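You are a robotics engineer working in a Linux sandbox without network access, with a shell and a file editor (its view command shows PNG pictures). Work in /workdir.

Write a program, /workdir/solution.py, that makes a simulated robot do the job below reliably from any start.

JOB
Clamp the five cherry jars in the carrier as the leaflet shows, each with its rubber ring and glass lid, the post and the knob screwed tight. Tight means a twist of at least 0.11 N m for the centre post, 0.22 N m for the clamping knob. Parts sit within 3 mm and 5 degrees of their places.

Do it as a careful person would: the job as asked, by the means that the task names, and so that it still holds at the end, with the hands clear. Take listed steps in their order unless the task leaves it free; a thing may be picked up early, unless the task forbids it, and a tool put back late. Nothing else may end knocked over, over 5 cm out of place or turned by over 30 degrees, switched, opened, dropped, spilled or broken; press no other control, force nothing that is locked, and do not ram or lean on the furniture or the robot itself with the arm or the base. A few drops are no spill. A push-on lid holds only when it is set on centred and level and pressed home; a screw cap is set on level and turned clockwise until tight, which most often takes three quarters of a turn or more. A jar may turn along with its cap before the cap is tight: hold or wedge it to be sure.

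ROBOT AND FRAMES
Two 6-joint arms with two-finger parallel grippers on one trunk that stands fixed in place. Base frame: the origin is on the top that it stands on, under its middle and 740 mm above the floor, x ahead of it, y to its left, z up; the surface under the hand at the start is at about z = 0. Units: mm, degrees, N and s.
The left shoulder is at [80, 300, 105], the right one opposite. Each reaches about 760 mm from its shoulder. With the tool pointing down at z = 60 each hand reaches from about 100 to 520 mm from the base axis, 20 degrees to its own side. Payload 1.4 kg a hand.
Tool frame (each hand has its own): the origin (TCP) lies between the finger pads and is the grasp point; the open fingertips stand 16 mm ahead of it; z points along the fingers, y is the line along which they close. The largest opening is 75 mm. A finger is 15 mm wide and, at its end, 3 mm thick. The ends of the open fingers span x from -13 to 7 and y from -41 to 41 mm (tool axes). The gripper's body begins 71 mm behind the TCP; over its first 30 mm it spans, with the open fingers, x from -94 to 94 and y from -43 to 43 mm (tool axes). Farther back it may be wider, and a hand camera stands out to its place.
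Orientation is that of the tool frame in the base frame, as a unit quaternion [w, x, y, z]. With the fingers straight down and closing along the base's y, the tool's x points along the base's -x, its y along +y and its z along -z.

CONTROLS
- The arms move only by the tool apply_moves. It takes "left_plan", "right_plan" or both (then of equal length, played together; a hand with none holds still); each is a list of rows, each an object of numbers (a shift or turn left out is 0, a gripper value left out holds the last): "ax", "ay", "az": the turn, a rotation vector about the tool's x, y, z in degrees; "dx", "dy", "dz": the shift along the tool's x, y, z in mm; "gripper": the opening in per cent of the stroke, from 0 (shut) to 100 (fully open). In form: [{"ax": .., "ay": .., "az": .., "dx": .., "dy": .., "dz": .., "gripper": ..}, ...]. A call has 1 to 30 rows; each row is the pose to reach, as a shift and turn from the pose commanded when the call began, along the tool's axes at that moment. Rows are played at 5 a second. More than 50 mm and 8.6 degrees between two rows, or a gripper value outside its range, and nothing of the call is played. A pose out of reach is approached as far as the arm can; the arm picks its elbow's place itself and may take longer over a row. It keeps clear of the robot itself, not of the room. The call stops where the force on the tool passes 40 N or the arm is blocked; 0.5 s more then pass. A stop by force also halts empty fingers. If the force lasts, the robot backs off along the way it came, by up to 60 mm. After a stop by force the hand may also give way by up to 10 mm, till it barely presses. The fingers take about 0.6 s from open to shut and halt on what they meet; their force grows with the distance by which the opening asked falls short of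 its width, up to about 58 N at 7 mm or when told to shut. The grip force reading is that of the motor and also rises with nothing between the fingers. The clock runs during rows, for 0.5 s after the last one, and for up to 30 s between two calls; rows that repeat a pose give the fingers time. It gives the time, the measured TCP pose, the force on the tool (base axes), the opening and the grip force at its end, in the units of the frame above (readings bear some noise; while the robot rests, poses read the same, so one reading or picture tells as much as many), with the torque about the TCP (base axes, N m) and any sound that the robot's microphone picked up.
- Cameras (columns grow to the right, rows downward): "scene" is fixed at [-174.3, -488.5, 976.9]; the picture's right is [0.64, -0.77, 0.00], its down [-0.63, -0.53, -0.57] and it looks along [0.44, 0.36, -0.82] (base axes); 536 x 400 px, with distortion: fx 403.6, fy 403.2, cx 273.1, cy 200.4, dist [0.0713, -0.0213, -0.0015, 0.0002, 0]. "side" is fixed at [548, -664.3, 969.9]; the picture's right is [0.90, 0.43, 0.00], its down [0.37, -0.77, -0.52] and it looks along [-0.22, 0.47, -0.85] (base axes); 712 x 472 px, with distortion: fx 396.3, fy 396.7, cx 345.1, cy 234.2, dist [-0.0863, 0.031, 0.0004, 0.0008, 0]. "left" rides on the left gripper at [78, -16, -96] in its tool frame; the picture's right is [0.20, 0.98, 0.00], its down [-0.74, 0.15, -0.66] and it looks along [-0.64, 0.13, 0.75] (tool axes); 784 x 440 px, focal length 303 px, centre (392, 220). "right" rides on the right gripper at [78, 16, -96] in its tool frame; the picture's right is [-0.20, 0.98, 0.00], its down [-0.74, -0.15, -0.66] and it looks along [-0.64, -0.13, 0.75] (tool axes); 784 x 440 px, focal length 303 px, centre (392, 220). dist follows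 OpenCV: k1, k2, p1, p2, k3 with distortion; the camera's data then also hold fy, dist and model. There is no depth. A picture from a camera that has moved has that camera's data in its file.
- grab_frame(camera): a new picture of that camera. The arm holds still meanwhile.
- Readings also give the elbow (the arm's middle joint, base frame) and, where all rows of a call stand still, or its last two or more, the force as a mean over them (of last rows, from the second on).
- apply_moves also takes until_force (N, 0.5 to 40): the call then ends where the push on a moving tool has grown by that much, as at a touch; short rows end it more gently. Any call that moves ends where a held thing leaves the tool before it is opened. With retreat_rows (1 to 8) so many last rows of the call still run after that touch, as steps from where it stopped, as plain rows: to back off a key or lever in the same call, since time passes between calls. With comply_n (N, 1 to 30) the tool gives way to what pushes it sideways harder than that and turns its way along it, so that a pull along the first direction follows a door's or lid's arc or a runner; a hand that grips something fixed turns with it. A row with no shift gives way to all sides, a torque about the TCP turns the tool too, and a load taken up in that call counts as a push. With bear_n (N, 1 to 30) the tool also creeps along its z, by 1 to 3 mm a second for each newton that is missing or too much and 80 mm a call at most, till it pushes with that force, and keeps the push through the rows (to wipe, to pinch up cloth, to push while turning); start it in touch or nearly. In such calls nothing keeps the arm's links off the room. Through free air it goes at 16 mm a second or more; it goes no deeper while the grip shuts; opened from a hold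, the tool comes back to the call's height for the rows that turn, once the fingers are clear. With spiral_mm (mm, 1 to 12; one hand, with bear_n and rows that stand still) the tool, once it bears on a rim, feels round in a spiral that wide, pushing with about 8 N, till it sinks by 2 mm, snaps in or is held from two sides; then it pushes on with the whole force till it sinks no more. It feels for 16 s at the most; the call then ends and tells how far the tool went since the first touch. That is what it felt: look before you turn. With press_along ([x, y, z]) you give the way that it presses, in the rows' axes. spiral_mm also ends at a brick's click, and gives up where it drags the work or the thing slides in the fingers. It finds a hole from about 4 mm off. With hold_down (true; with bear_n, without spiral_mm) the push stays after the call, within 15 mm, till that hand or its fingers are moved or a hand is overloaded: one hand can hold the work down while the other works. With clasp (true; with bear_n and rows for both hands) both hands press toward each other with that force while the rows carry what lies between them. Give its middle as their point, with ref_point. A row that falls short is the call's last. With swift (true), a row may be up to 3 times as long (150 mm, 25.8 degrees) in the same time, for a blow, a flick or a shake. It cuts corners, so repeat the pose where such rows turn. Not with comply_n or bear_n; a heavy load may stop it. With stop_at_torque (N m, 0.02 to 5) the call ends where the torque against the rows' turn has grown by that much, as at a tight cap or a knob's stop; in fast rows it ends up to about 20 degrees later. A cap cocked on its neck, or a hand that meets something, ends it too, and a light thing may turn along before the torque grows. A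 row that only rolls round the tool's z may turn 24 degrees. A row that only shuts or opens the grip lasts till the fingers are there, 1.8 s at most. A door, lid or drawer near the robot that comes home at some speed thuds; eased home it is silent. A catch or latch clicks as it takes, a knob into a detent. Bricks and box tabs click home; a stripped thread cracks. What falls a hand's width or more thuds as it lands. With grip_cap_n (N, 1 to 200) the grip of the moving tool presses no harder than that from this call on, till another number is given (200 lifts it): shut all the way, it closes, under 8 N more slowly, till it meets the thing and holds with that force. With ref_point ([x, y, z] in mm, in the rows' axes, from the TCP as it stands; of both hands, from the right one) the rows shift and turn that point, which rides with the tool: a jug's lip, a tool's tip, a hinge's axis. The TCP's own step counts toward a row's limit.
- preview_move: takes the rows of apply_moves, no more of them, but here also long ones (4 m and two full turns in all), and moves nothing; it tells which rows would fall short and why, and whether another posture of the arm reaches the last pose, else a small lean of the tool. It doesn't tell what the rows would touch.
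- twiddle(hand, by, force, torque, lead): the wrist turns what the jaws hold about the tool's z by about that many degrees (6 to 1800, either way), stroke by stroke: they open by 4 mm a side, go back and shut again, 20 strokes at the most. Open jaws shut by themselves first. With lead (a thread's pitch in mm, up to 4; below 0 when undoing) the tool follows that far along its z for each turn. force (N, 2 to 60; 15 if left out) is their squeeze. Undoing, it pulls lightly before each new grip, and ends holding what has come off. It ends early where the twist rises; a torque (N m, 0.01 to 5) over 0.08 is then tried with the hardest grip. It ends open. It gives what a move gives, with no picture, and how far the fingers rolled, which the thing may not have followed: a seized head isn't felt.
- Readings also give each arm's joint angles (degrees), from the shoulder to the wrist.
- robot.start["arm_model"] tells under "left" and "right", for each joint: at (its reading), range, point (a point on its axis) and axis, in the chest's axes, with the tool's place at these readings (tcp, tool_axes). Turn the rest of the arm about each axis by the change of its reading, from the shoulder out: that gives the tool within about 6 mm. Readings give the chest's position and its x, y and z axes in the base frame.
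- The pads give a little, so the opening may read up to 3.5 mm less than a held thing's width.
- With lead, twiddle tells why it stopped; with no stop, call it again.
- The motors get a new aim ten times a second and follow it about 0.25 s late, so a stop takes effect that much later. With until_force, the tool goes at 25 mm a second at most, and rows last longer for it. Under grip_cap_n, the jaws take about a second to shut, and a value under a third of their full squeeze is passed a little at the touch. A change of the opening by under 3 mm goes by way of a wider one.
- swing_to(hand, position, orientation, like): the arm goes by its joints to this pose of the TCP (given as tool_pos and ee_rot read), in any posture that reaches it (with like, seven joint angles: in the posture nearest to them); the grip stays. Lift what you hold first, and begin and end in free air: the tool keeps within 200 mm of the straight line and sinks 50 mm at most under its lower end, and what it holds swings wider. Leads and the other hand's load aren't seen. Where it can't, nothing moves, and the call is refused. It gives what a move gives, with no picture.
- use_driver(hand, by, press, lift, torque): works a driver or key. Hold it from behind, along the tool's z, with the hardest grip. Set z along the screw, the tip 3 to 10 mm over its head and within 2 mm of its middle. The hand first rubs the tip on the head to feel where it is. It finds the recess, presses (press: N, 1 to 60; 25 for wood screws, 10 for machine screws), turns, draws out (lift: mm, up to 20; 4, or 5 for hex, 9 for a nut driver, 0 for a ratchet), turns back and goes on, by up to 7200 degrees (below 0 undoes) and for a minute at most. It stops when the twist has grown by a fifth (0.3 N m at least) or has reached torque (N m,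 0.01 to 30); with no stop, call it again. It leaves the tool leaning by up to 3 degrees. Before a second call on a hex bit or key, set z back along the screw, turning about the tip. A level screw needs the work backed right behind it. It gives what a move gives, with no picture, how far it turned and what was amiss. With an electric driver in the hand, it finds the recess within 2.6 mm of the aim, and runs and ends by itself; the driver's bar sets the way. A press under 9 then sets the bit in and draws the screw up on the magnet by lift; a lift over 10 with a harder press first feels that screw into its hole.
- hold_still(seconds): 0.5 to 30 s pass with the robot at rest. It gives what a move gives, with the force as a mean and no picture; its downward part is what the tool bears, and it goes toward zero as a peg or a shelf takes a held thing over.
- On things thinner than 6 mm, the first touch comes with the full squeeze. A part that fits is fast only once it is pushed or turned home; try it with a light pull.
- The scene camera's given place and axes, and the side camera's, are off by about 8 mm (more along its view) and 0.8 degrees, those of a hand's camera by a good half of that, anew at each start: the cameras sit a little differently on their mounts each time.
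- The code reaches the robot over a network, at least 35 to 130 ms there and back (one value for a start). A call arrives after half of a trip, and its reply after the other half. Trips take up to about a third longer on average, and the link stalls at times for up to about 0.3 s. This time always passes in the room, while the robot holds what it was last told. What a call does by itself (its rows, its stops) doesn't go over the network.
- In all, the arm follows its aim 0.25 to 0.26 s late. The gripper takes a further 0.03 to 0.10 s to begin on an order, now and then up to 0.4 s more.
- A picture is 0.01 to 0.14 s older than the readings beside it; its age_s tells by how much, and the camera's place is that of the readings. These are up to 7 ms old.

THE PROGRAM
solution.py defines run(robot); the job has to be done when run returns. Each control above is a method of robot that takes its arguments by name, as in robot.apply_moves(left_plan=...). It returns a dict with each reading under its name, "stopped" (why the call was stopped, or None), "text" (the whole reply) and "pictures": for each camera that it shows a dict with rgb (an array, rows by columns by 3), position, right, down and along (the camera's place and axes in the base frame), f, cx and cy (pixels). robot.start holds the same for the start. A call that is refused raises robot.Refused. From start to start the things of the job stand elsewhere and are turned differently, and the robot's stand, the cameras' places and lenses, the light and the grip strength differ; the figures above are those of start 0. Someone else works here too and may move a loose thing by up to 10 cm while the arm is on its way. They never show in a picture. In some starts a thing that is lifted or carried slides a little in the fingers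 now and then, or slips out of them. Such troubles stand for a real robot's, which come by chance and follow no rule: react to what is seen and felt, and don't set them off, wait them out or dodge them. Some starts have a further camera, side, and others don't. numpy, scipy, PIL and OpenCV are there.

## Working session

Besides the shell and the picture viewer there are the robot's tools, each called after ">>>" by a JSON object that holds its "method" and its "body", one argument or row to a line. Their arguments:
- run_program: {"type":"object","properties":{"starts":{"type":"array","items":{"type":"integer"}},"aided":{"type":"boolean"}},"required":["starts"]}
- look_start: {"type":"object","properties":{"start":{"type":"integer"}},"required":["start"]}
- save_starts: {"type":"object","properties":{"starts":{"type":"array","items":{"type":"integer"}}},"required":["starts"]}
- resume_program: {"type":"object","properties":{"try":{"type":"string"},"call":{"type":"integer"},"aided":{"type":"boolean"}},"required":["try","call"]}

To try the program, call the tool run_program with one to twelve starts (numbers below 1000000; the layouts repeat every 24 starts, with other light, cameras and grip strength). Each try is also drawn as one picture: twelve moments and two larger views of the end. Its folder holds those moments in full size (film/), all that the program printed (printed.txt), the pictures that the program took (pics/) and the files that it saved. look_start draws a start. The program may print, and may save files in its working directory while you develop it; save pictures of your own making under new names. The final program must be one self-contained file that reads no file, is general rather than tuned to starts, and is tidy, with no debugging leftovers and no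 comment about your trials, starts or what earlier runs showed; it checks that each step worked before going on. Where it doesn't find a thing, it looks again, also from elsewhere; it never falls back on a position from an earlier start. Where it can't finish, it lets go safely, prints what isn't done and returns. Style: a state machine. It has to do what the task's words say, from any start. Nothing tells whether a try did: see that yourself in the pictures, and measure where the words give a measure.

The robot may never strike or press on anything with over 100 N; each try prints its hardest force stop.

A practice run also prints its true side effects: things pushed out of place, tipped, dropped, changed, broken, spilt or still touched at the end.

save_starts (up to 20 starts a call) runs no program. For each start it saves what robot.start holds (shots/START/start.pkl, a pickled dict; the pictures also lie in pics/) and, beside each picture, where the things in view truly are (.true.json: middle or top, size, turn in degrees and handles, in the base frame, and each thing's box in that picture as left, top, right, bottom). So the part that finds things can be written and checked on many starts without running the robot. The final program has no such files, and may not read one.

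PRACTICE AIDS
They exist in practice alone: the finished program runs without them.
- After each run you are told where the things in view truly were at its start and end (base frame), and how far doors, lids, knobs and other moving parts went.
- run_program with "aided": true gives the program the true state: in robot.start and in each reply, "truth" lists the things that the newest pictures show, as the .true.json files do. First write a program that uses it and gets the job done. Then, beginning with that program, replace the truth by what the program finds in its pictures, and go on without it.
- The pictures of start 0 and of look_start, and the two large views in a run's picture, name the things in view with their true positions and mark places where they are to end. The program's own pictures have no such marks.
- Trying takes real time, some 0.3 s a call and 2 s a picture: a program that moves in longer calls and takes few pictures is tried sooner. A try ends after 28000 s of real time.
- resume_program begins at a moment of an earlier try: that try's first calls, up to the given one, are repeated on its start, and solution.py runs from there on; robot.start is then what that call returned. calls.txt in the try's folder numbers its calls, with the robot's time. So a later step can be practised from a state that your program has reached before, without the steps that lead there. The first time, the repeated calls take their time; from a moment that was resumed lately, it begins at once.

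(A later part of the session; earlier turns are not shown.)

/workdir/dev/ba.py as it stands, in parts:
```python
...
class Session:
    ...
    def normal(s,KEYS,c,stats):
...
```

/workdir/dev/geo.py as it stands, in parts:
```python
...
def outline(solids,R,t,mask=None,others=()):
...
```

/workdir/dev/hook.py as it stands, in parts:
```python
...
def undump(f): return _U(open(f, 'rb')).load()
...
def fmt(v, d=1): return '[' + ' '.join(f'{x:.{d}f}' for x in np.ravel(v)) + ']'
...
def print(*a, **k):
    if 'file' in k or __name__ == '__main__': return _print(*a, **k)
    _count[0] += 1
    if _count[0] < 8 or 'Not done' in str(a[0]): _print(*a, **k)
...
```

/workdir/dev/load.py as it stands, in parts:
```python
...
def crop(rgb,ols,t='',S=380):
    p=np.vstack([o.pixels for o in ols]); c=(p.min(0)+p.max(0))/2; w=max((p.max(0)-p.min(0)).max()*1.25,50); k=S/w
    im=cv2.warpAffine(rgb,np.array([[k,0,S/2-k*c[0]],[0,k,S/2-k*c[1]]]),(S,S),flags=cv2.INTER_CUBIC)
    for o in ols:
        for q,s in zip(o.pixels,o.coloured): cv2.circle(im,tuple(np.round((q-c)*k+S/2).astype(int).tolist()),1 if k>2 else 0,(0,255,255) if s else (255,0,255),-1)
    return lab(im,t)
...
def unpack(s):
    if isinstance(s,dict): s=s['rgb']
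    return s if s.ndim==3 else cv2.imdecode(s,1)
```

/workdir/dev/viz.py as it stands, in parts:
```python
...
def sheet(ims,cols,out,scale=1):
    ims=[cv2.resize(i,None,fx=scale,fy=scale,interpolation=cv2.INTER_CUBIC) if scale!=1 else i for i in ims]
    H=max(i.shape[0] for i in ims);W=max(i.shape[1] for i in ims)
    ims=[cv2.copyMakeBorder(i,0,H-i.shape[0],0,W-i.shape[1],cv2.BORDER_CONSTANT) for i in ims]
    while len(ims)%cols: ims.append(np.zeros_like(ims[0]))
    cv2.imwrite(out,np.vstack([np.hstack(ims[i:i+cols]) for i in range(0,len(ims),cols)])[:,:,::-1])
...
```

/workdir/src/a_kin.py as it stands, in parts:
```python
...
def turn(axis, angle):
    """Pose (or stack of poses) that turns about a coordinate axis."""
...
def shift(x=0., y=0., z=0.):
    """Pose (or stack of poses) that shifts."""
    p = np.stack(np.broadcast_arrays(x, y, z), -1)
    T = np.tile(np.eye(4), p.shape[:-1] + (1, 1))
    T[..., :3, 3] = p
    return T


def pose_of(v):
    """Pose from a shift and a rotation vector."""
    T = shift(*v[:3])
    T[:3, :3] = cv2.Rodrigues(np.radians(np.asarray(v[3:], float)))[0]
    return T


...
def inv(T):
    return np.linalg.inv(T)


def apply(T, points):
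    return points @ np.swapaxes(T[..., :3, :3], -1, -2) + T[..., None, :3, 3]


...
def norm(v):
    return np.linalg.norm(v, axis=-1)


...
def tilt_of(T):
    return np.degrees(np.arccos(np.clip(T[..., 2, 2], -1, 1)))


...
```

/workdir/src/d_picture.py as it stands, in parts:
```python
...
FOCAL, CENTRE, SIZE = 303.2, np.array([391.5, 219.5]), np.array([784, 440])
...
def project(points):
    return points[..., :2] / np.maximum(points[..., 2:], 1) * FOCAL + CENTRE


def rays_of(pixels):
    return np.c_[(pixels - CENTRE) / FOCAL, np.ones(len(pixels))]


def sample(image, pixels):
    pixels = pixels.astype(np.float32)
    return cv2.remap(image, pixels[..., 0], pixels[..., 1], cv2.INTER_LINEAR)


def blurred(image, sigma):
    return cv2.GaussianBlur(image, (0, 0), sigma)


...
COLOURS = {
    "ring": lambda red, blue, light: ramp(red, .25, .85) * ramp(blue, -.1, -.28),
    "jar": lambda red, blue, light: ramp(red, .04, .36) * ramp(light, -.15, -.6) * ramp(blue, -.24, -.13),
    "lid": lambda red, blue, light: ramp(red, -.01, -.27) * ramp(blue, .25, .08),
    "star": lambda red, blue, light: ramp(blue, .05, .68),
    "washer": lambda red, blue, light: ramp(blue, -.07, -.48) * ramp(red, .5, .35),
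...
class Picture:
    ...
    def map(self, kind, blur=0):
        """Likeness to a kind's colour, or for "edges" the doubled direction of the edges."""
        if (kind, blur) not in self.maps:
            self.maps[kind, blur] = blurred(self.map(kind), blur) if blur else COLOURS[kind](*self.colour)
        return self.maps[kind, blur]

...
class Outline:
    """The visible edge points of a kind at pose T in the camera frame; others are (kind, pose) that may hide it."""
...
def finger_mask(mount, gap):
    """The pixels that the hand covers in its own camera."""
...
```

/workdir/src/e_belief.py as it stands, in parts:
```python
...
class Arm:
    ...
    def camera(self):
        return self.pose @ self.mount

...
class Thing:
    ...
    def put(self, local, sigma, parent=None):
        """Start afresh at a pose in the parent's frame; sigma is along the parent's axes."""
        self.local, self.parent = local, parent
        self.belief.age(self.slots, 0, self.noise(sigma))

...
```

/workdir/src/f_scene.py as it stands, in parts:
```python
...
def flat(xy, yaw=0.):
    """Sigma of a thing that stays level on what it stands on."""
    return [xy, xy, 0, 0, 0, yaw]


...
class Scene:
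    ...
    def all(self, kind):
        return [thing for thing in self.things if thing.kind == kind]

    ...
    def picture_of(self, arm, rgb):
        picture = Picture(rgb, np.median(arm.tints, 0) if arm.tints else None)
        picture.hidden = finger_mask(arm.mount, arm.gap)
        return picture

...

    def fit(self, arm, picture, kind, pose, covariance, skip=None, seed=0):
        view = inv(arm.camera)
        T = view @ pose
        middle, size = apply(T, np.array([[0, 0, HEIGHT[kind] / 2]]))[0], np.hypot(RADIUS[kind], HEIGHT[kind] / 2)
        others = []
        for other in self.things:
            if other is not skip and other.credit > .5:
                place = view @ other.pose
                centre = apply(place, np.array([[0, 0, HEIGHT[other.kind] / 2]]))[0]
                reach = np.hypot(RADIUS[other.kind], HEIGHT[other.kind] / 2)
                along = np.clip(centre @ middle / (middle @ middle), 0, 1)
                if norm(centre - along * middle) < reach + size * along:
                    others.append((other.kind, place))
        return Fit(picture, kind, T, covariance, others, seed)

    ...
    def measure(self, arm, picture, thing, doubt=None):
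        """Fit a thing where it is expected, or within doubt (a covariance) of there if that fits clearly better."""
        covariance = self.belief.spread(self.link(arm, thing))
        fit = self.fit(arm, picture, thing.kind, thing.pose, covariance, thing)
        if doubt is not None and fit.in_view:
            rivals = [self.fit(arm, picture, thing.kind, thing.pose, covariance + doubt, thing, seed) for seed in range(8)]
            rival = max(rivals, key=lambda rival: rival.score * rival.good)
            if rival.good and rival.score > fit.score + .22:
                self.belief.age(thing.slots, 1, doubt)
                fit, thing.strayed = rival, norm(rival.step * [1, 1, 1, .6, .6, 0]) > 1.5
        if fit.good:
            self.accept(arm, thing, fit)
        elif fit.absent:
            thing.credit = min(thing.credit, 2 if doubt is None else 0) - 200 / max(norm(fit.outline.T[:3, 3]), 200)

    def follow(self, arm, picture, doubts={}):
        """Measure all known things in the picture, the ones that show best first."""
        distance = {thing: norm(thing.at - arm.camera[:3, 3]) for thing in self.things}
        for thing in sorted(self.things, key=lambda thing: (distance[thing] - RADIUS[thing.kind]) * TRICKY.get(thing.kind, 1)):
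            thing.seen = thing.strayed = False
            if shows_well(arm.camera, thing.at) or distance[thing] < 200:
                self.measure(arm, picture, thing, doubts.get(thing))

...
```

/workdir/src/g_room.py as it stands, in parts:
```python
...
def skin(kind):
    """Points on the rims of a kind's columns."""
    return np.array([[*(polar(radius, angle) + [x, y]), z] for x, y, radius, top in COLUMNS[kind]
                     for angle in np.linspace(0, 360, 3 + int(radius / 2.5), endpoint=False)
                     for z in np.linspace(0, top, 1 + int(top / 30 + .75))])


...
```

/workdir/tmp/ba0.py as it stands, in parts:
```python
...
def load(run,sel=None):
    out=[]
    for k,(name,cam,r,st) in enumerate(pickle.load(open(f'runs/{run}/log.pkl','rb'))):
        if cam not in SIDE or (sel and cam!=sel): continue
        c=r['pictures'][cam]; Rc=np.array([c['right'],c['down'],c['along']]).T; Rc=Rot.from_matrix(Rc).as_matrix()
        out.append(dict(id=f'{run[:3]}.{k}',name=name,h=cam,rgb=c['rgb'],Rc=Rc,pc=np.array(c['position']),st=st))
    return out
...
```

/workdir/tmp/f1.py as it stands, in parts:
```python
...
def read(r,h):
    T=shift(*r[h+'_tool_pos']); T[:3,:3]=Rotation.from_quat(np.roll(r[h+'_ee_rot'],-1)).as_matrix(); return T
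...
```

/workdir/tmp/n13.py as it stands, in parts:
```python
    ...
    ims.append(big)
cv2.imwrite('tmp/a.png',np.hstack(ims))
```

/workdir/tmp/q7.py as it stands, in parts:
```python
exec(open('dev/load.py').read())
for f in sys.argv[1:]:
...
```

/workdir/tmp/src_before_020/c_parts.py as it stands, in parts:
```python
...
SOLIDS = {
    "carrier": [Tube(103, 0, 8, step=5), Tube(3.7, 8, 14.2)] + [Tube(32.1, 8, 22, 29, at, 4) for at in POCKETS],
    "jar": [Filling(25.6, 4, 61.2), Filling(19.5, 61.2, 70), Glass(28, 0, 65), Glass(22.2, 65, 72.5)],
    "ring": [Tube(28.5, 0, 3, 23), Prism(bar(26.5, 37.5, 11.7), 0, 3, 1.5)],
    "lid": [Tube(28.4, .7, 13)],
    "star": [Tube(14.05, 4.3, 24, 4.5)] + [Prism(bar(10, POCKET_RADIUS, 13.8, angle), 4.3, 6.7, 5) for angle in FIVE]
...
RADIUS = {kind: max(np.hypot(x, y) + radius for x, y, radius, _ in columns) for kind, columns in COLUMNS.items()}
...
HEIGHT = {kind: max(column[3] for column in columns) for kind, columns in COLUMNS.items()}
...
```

```bash
cd /workdir && cat dev/build.py; cat > src/f_tfallen.py <<'E'


# ---------------------------------------------------------------- finding a thing that has fallen

class View(NamedTuple):
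    """A picture with the pose of its camera, and its maps (edges and colour) of what no known thing accounts for."""
    picture: Picture
    camera: np.ndarray
    maps: np.ndarray


def view_for(scene, thing, arm, gap, camera, rgb):
    picture = scene.picture_of(arm, rgb)
    picture.hidden = finger_mask(arm.mount, gap)
    known = picture.hidden.astype(np.uint8)
    for other in scene.all(thing.kind):
        points = apply(inv(camera) @ other.pose, skin(other.kind) * 1.1)
        if other is not thing and other.credit > .5 and points[:, 2].min() > 20:
            cv2.fillConvexPoly(known, cv2.convexHull(project(points).astype(np.int32)), 1)
    edges = picture.map("edges") * (1 - known[..., None])
    if thing.kind not in COLOURS:
        return View(picture, camera, np.dstack([edges, 0 * known]))
    colour = picture.map(thing.kind) * (1 - known)
    return View(picture, camera, np.dstack([edges * cv2.dilate(colour, np.ones((7, 7)))[..., None], colour]))


def probes(kind):
    """A sample of a kind's edge points, and their tangents."""
    points, tangents = (np.vstack(part) for part in zip(*[solid.edges(np.array([1e3, 0, 0])) for solid in SOLIDS[kind]]))
    chosen = np.linspace(0, len(points) - 1, 48).astype(int)
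    return points[chosen], tangents[chosen]


def guesses(thing, view, rng, count=8000):
    """Poses in any attitude that have one of their edge points on a telling pixel, near where the thing was lost."""
    kind, points = thing.kind, probes(thing.kind)[0]
    telling = (view.maps[..., 2] if kind in COLOURS else norm(view.maps)).ravel() ** 3 + 1e-9
    pixels = np.c_[np.unravel_index(rng.choice(telling.size, 8 * count, p=telling / telling.sum()), SIZE[::-1])][:, ::-1]
    rays, eye = rays_of(pixels) @ view.camera[:3, :3].T, view.camera[:3, 3]
    heights = rng.uniform(0, 1, len(rays)) ** 1.5 * (45 if kind == "post" else 125)
    spots = eye + rays * ((eye[2] - heights) / np.maximum(-rays[:, 2], .01))[:, None]
    spots = spots[norm((spots - thing.at)[:, :2]) < 220][:count]
    tilts = rng.uniform(*((72, 108) if kind == "post" else (0, 180)), len(spots))
    yaws, rolls = rng.uniform(0, 360, (2, len(spots)))
    return (shift(*spots.T) @ turn(Z, yaws) @ turn(Y, tilts) @ turn(Z, rolls)
            @ shift(*-points[rng.integers(len(points), size=len(spots))].T))


def rating(kind, poses, views, blur):
    """How well edges and colour bear out each pose; nothing can lie under the table's top."""
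    points, tangents = probes(kind)
    total = np.minimum(apply(poses, points)[..., 2].min(1) + 3, 0)
    for view in views:
        T = (inv(view.camera) @ poses).astype(np.float32)
        pixels = project(apply(T, points))
        x, y = np.moveaxis(project(apply(T, points + tangents)) - pixels, -1, 0)
        straight, skew, colour = np.moveaxis(sample(blurred(view.maps, blur), pixels), -1, 0)
        total += ((straight * (y * y - x * x) - 2 * skew * x * y) / (x * x + y * y + 1e-6) + colour / 2).mean(1)
    return total


def likely_poses(thing, views):
    """The few best poses, bred from many guesses in ever finer steps."""
    rng, kind = np.random.default_rng(0), thing.kind
    poses, middle = np.vstack([guesses(thing, view, rng) for view in views]), shift(z=HEIGHT[kind] / 2)
    ratings = np.hstack([rating(kind, part, views, 4) for part in np.array_split(poses, 6) if len(part)] + [[]])
    for keep, size in ((500, 6), (300, 5), (150, 4), (80, 3), (40, 2.2), (20, 1.6), (10, 1.2)) * bool(len(poses)):
        steps = rng.normal(size=(24, 6)) * size * rng.uniform(.2, 1, (24, 1)) * [1, 1, 1, *[75 / max(RADIUS[kind], HEIGHT[kind] / 2)] * 3]
        steps = middle @ np.array([np.eye(4), *map(pose_of, steps)]) @ inv(middle)
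        broods = poses[np.argsort(-ratings)[:keep], None] @ steps
        table = rating(kind, broods.reshape(-1, 4, 4), views, size / 1.5).reshape(broods.shape[:2])
        poses, ratings = broods[np.arange(len(broods)), table.argmax(1)], table.max(1)
    return poses


def locate(scene, thing, shots):
    """Pose of a thing that may lie anyhow, from several (arm, gap, camera pose, image), or None."""
    views, sigma = [view_for(scene, thing, *shot) for shot in shots], np.array([2, 2, 2, 4, 4, 4.])
    best, found = 0, None
    for pose in likely_poses(thing, views):
        for _ in range(2):
            fits = [scene.fit(view.camera, view.picture, thing.kind, pose, np.diag(sigma ** 2), thing) for view in views]
            fits = [fit for fit in fits if fit.in_view and fit.good]
            if len(fits) < 2:
                break
            information = sum((fit.information for fit in fits), np.diag(1 / sigma ** 2))
            pose = pose @ pose_of(np.linalg.solve(information, sum(fit.pull for fit in fits)))
        else:
            score = sum(fit.score * np.sqrt(fit.outline.share) for fit in fits)
            if score > best:
                best, found = score, pose
    return found
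E
python - <<'E'
s=open('/workdir/src/f_scene.py').read()
s=s.replace('''    def fit(self, arm, picture, kind, pose, covariance, skip=None, seed=0):
        view = inv(arm.camera)''','''    def fit(self, camera, picture, kind, pose, covariance, skip=None, seed=0):
        view = inv(camera)''')
s=s.replace("self.fit(arm, picture","self.fit(arm.camera, picture")
open('/workdir/src/f_scene.py','w').write(s)
E
cat > tmp/r1.py <<'E'
exec(open('dev/load.py').read())
def shots_of(run,ns,kind):
    shots=[]
    for n in ns:
        sc,h,s,tag=undump(f'runs/{run}/look{n:04d}.pkl')[:4]; s=unpack(s); arm=sc.arms[h]
        for t in sc.things: t.fallen=getattr(t,'fallen',False)
        sc.follow(arm,sc.picture_of(arm,s)); shots.append((h,arm.gap,arm.camera,s))
        if len(shots)==1: first=min((t for t in sc.all(kind) if not t.placed),key=lambda t:t.credit); at=first.pose; idx=sc.things.index(first)
    thing=sc.things[idx]; thing.put(at,flat(5)); thing.credit=0
    return sc,thing,[(sc.arms[h],*r) for h,*r in shots]
def test(run,ns,kind,out):
    sc,thing,shots=shots_of(run,ns,kind); t0=time.time()
    views=[view_for(sc,thing,*s) for s in shots]; P=likely_poses(thing,views); t1=time.time()
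    for p,r in zip(P,rating(kind,P,views,1)): 
        if len(sys.argv)>4: print('  ',fmt(apply(p,np.array([[0,0,HEIGHT[kind]/2]])),0),fmt(p[:3,2],2),round(r,2))
    pose=locate(sc,thing,shots); print(run,ns,kind,'from',fmt(thing.at,0),'->',None if pose is None else (fmt(pose[:3,3]),fmt(pose[:3,2],2),round(tilt_of(pose))),f'{t1-t0:.1f}s {time.time()-t1:.1f}s',flush=True)
    show=P[0] if pose is None else pose
    for v,s in zip(views,shots):
        o=Outline(v.picture,kind,inv(v.camera)@show)
        if len(o.points)>3: out.append(crop(s[3],[o],run[-2:]+(' NONE' if pose is None else ''),260))
if __name__=='__main__':
    out=[]
    for run,ns,kind in eval(sys.argv[1]): test(run,ns,kind,out)
    sheet(out,6,'tmp/a.png')
E
timeout 500 python tmp/r1.py "[('025_start48',[67,69,71,73],'post'),('025_start53',[695,697,699,702],'star'),('025_start68',[510,536,538,541],'ring')]" 1 1 1
```

```text
import sys,glob
parts=sorted(glob.glob('/workdir/src/*.py'))
parts.insert(2,'/workdir/dev/dims.py') if not glob.glob('/workdir/src/c_*.py') else None
parts+=['/workdir/'+a for a in sys.argv[1:]]
s=''.join(open(p).read().rstrip('\n')+'\n' for p in parts)
compile(s,'solution.py','exec'); open('/workdir/solution.py','w').write(s); print(len(s.splitlines()),'lines')
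   [365 -78 26] [0.89 -0.42 -0.19] 1.26
   [467 134 14] [0.15 0.97 -0.22] 1.12
   [469 115 16] [0.06 1.00 -0.04] 1.11
   [465 102 12] [-0.13 -0.99 0.08] 1.1
   [460 125 22] [0.11 0.98 -0.15] 1.11
   [469 79 13] [0.11 -0.99 -0.08] 1.08
   [467 86 27] [-0.20 -0.92 0.34] 1.07
   [468 108 18] [-0.14 -0.98 0.11] 1.08
   [465 97 28] [-0.07 -0.97 0.24] 1.07
   [463 156 22] [0.17 0.97 -0.18] 1.05
025_start48 [67, 69, 71, 73] post from [305 -49 0] -> ('[310.1 -50.9 26.9]', '[0.90 -0.44 -0.01]', 91) 1.5s 2.1s
   [366 -187 24] [-0.06 -0.20 0.98] 1.49
   [368 -187 22] [-0.00 -0.17 0.99] 1.46
   [367 -187 24] [-0.04 -0.15 0.99] 1.49
   [369 -186 17] [0.00 -0.07 1.00] 1.44
   [367 -182 14] [0.03 0.29 -0.96] 1.4
   [368 -187 20] [-0.07 -0.11 0.99] 1.41
   [368 -187 21] [-0.02 -0.11 0.99] 1.4
   [367 -186 22] [0.04 -0.09 1.00] 1.37
   [368 -187 22] [-0.01 -0.16 0.99] 1.35
   [369 -186 20] [0.10 -0.05 0.99] 1.4
025_start53 [695, 697, 699, 702] star from [331 -150 0] -> ('[367.1 -183.6 12.1]', '[-0.04 -0.18 0.98]', 10) 1.5s 3.1s
   [350 136 62] [-0.83 -0.46 -0.32] 2.68
   [352 131 63] [-0.82 -0.47 -0.33] 2.65
   [350 136 62] [0.81 0.48 0.33] 2.69
   [349 137 63] [0.81 0.48 0.33] 2.7
   [353 137 55] [0.81 0.48 0.34] 2.64
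   [351 137 59] [0.82 0.45 0.34] 2.64
   [349 138 61] [-0.82 -0.48 -0.32] 2.59
   [348 139 63] [-0.83 -0.45 -0.33] 2.56
   [351 136 60] [-0.81 -0.48 -0.32] 2.56
   [350 135 63] [-0.82 -0.45 -0.34] 2.58
025_start68 [510, 536, 538, 541] ring from [331 130 0] -> ('[347.7 137.3 62.1]', '[-0.87 -0.44 -0.20]', 102) 1.4s 3.9s
```

View /workdir/tmp/a.png

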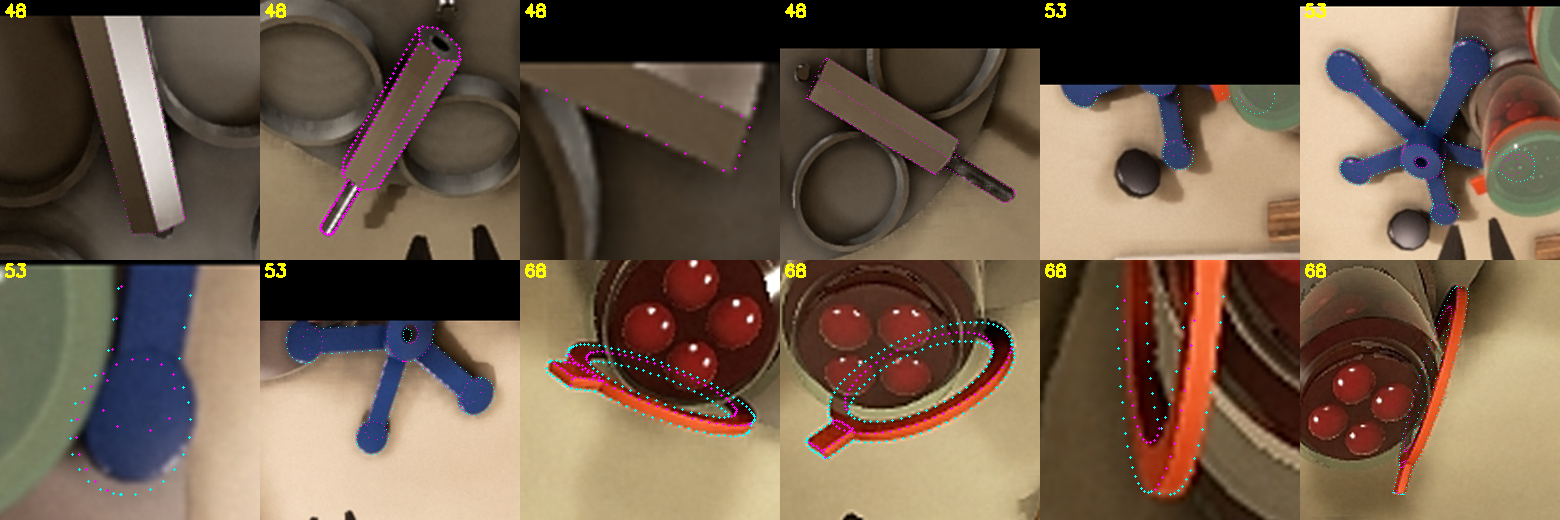

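```bash
cd /workdir; wc -l src/*.py; cat src/a_kin.py src/b_solids.py
```

```text
   168 src/a_kin.py
    94 src/b_solids.py
    42 src/c_parts.py
   294 src/d_picture.py
   167 src/e_belief.py
   312 src/f_scene.py
    92 src/f_tfallen.py
   207 src/g_room.py
   114 src/h_body.py
   226 src/i_grasp.py
   434 src/j_job.py
  2150 total
"""Clamp five cherry jars in their carrier: post, jars, rings, lids, star, washer, knob.

Units are mm and degrees; poses are 4x4 matrices in the base frame unless said otherwise.
"""
from enum import Enum
from itertools import product
from typing import NamedTuple

import cv2
import numpy as np
from scipy.sparse.csgraph import dijkstra
from scipy.spatial.transform import Rotation

# ---------------------------------------------------------------- poses

UP = np.array([0., 0., 1.])
X, Y, Z = 0, 1, 2


def turn(axis, angle):
    """Pose (or stack of poses) that turns about a coordinate axis."""
    a = np.radians(angle)
    i, j = (axis + 1) % 3, (axis + 2) % 3
    T = np.tile(np.eye(4), np.shape(a) + (1, 1))
    T[..., i, i] = T[..., j, j] = np.cos(a)
    T[..., j, i] = np.sin(a)
    T[..., i, j] = -np.sin(a)
    return T


def shift(x=0., y=0., z=0.):
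    """Pose (or stack of poses) that shifts."""
    p = np.stack(np.broadcast_arrays(x, y, z), -1)
    T = np.tile(np.eye(4), p.shape[:-1] + (1, 1))
    T[..., :3, 3] = p
    return T


def pose_of(v):
    """Pose from a shift and a rotation vector."""
    T = shift(*v[:3])
    T[:3, :3] = cv2.Rodrigues(np.radians(np.asarray(v[3:], float)))[0]
    return T


def vector_of(T):
    """Shift and rotation vector of a pose."""
    return np.concatenate([T[..., :3, 3], Rotation.from_matrix(T[..., :3, :3]).as_rotvec(degrees=True)], -1)


def inv(T):
    return np.linalg.inv(T)


def apply(T, points):
    return points @ np.swapaxes(T[..., :3, :3], -1, -2) + T[..., None, :3, 3]


def nudged(T, v):
    """Pose T shifted and turned about its own origin by v, in the outer axes."""
    out = pose_of(np.r_[0, 0, 0, v[3:]]) @ T
    out[:3, 3] = T[:3, 3] + v[:3]
    return out


def difference(A, B):
    """The v for which nudged(B, v) is A."""
    v = vector_of(A @ inv(B))
    v[..., :3] = A[..., :3, 3] - B[..., :3, 3]
    return v


def adjoint(T):
    """Matrix that takes a small step in T's axes into the outer axes."""
    A = np.kron(np.eye(2), T[:3, :3])
    A[:3, 3:] = np.radians(np.cross(T[:3, 3], T[:3, :3].T).T)
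    return A


def norm(v):
    return np.linalg.norm(v, axis=-1)


def wrap(angle, period=360.):
    return (angle + period / 2) % period - period / 2


def polar(radius, angle):
    return radius * np.array([np.cos(np.radians(angle)), np.sin(np.radians(angle))])


def bearing(v):
    return np.degrees(np.arctan2(v[..., 1], v[..., 0]))


def yaw_of(T):
    return bearing(T[..., :3, 0])


def tilt_of(T):
    return np.degrees(np.arccos(np.clip(T[..., 2, 2], -1, 1)))


def upright(p, yaw=0.):
    return shift(*p) @ turn(Z, yaw)


# ---------------------------------------------------------------- arm kinematics

SIDE = {"left": 1, "right": -1}
OTHER = {"left": "right", "right": "left"}
DOWN = turn(Y, 180)
WRIST_TO_TCP = np.array([44., 0., 166.3])
UPPER_ARM, FOREARM, WRIST_LINK = 264., np.array([245., 60.]), 74.
Q_LOW = np.array([-140., -85., 8., -88., -88., -118.])
Q_HIGH = np.array([140., 115., 172., 88., 88., 118.])
CAMERA = pose_of([78.2, 16.2, -96.5, -29.501, -36.25, 96.817])


def base_of(hand):
    return np.array([60., 300. * SIDE[hand], 105.])


def joints_of(hand, reading):
    """The six joint angles, signed as for the right arm."""
    m = -SIDE[hand]
    return np.array([m * reading[0], reading[1], reading[3], reading[4], m * (reading[5] - 90), m * reading[6]])


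def links(hand, q):
    """Frames of the six joints and of the tool."""
    q = np.asarray(q, float)
    frames = [shift(*base_of(hand)) @ turn(Z, q[..., 0])]
    frames.append(frames[-1] @ shift(20) @ turn(Y, q[..., 1]))
    frames.append(frames[-1] @ shift(z=UPPER_ARM) @ turn(Y, q[..., 2] - 90))
    frames.append(frames[-1] @ shift(FOREARM[0], 0, FOREARM[1]) @ turn(Y, q[..., 3] - 90))
    frames.append(frames[-1] @ shift(z=-WRIST_LINK) @ turn(X, -q[..., 4]))
    frames.append(frames[-1] @ turn(Z, -q[..., 5]))
    frames.append(frames[-1] @ DOWN @ shift(*WRIST_TO_TCP))
    return frames


def forward(hand, q):
    return links(hand, q)[-1]


def inverse(hand, T):
    """Joint angles for a tool pose (or a stack of them); NaN where it is too far."""
    w = T[..., :3, 3] - T[..., :3, :3] @ WRIST_TO_TCP - base_of(hand)
    q1 = bearing(w)
    M = turn(Z, -q1) @ T @ DOWN
    q5 = np.arcsin(np.clip(M[..., 1, 2], -1, 1))
    q6 = -np.arctan2(M[..., 1, 0], M[..., 1, 1])
    pitch = np.arctan2(M[..., 0, 2], M[..., 2, 2])
    out = np.hypot(w[..., 0], w[..., 1]) - 20 + WRIST_LINK * np.sin(pitch)
    up = w[..., 2] + WRIST_LINK * np.cos(pitch)
    fore = norm(FOREARM)
    c = (out ** 2 + up ** 2 - UPPER_ARM ** 2 - fore ** 2) / (2 * UPPER_ARM * fore)
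    elbow = np.arccos(np.where(np.abs(c) < 1, c, np.nan))
    q2 = np.arctan2(out, up) - np.arctan2(fore * np.sin(elbow), UPPER_ARM + fore * np.cos(elbow))
    q3 = elbow + np.arctan2(FOREARM[1], FOREARM[0])
    return np.degrees(np.stack([np.radians(q1), q2, q3, pitch + np.pi - q2 - q3, q5, q6], -1))


def joint_room(q):
    """Degrees to the nearest joint limit; a nearly stretched elbow counts as one."""
    room = np.minimum((q - Q_LOW).min(-1), (Q_HIGH - q).min(-1))
    return np.nan_to_num(np.minimum(room, q[..., 2] - 30), nan=-99.)


# ---------------------------------------------------------------- solids

class Tube:
    """Upright cylinder, with or without a bore."""

    def __init__(self, radius, bottom, top, bore=0., at=(0., 0.), step=2.5):
        self.radius, self.bottom, self.top, self.bore, self.step = radius, bottom, top, bore, step
        self.at = np.array([at[0], at[1], 0.])

    def hit(self, eye, rays):
        """Multiple of each ray at which it meets the solid; inf for a miss."""
        eye = eye - self.at
        down = np.where(np.abs(rays[:, 2]) < 1e-9, 1e-9, rays[:, 2])
        low, high = (self.bottom - eye[2]) / down, (self.top - eye[2]) / down
        flat = (rays[:, :2] ** 2).sum(1) + 1e-12
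        mid = -(rays[:, :2] @ eye[:2]) / flat
        offset = mid ** 2 - eye[:2] @ eye[:2] / flat
        half = np.sqrt(np.maximum(offset + self.radius ** 2 / flat, 0))
        enter = np.maximum(np.minimum(low, high), mid - half)
        leave = np.minimum(np.maximum(low, high), mid + half)
        half = np.sqrt(np.maximum(offset + self.bore ** 2 / flat, 0))
        enter = np.where(np.abs(enter - mid) < half, mid + half, enter)
        return np.where((enter < leave) & (enter > 0), enter, np.inf)

    def edges(self, eye):
        """Points and tangents of the rims and of the sides as seen from eye."""
        points, tangents = [], []
        for radius in (self.radius, self.bore):
            count = max(int(2 * np.pi * radius / self.step), 20) if radius else 0
            x, y = polar(1, np.linspace(1, 361, count, endpoint=False))
            for z in (self.bottom, self.top):
                points.append(np.c_[radius * x, radius * y, np.full(count, z)])
                tangents.append(np.c_[-y, x, 0 * x])
        eye = eye - self.at
        half = np.degrees(np.arccos(min(self.radius / (norm(eye[:2]) + 1e-9), 1)))
        for angle in (bearing(eye) - half, bearing(eye) + half):
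            foot = polar(self.radius, angle)
            side = segment([*foot, self.bottom], [*foot, self.top], self.step)
            points.append(side[0])
            tangents.append(side[1])
        return np.vstack(points) + self.at, np.vstack(tangents)


class Glass(Tube):
    """A cylinder that has edges but hides nothing."""

    def hit(self, eye, rays):
        return np.full(len(rays), np.inf)


class Filling(Tube):
    """A cylinder behind glass, of which only the silhouette shows."""


class Prism:
    """Upright prism on a convex, anticlockwise polygon."""

    def __init__(self, corners, bottom, top, step=2.5):
        corners = np.array(corners, float)
        sides = np.roll(corners, -1, 0) - corners
        self.normals = np.vstack([np.c_[sides[:, 1], -sides[:, 0], 0 * sides[:, 0]] / norm(sides)[:, None], UP, -UP])
        self.offsets = np.r_[(self.normals[:-2, :2] * corners).sum(1), top, -bottom]
        lines = [segment([*a, z0], [*b, z1], step) for a, side in zip(corners, sides)
                 for b, z0, z1 in ((a + side, bottom, bottom), (a + side, top, top), (a, bottom, top))]
        self.lines = tuple(np.vstack(part) for part in zip(*lines))

    def hit(self, eye, rays):
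        slope = rays @ self.normals.T
        slope = np.where(np.abs(slope) < 1e-9, 1e-9, slope)
        cut = (self.offsets - self.normals @ eye) / slope
        enter, leave = np.where(slope < 0, cut, -np.inf).max(1), np.where(slope > 0, cut, np.inf).min(1)
        return np.where((enter < leave) & (enter > 0), enter, np.inf)

    def edges(self, eye):
        return self.lines


def segment(a, b, step):
    """Evenly spaced points between a and b, and their tangents."""
    a, b = np.array(a, float), np.array(b, float)
    count = max(int(norm(b - a) / step), 1)
    return a + np.outer((np.arange(count) + .5) / count, b - a), np.tile((b - a) / norm(b - a), (count, 1))


def bar(start, end, width, angle=0.):
    """Corners of a rectangle that runs outward in the direction angle."""
    along, across = polar(1, angle), polar(width / 2, angle + 90)
    return [start * along - across, end * along - across, end * along + across, start * along + across]


def first_hit(solids, eye, rays):
    return np.min([solid.hit(eye, rays) for solid in solids], 0)
```

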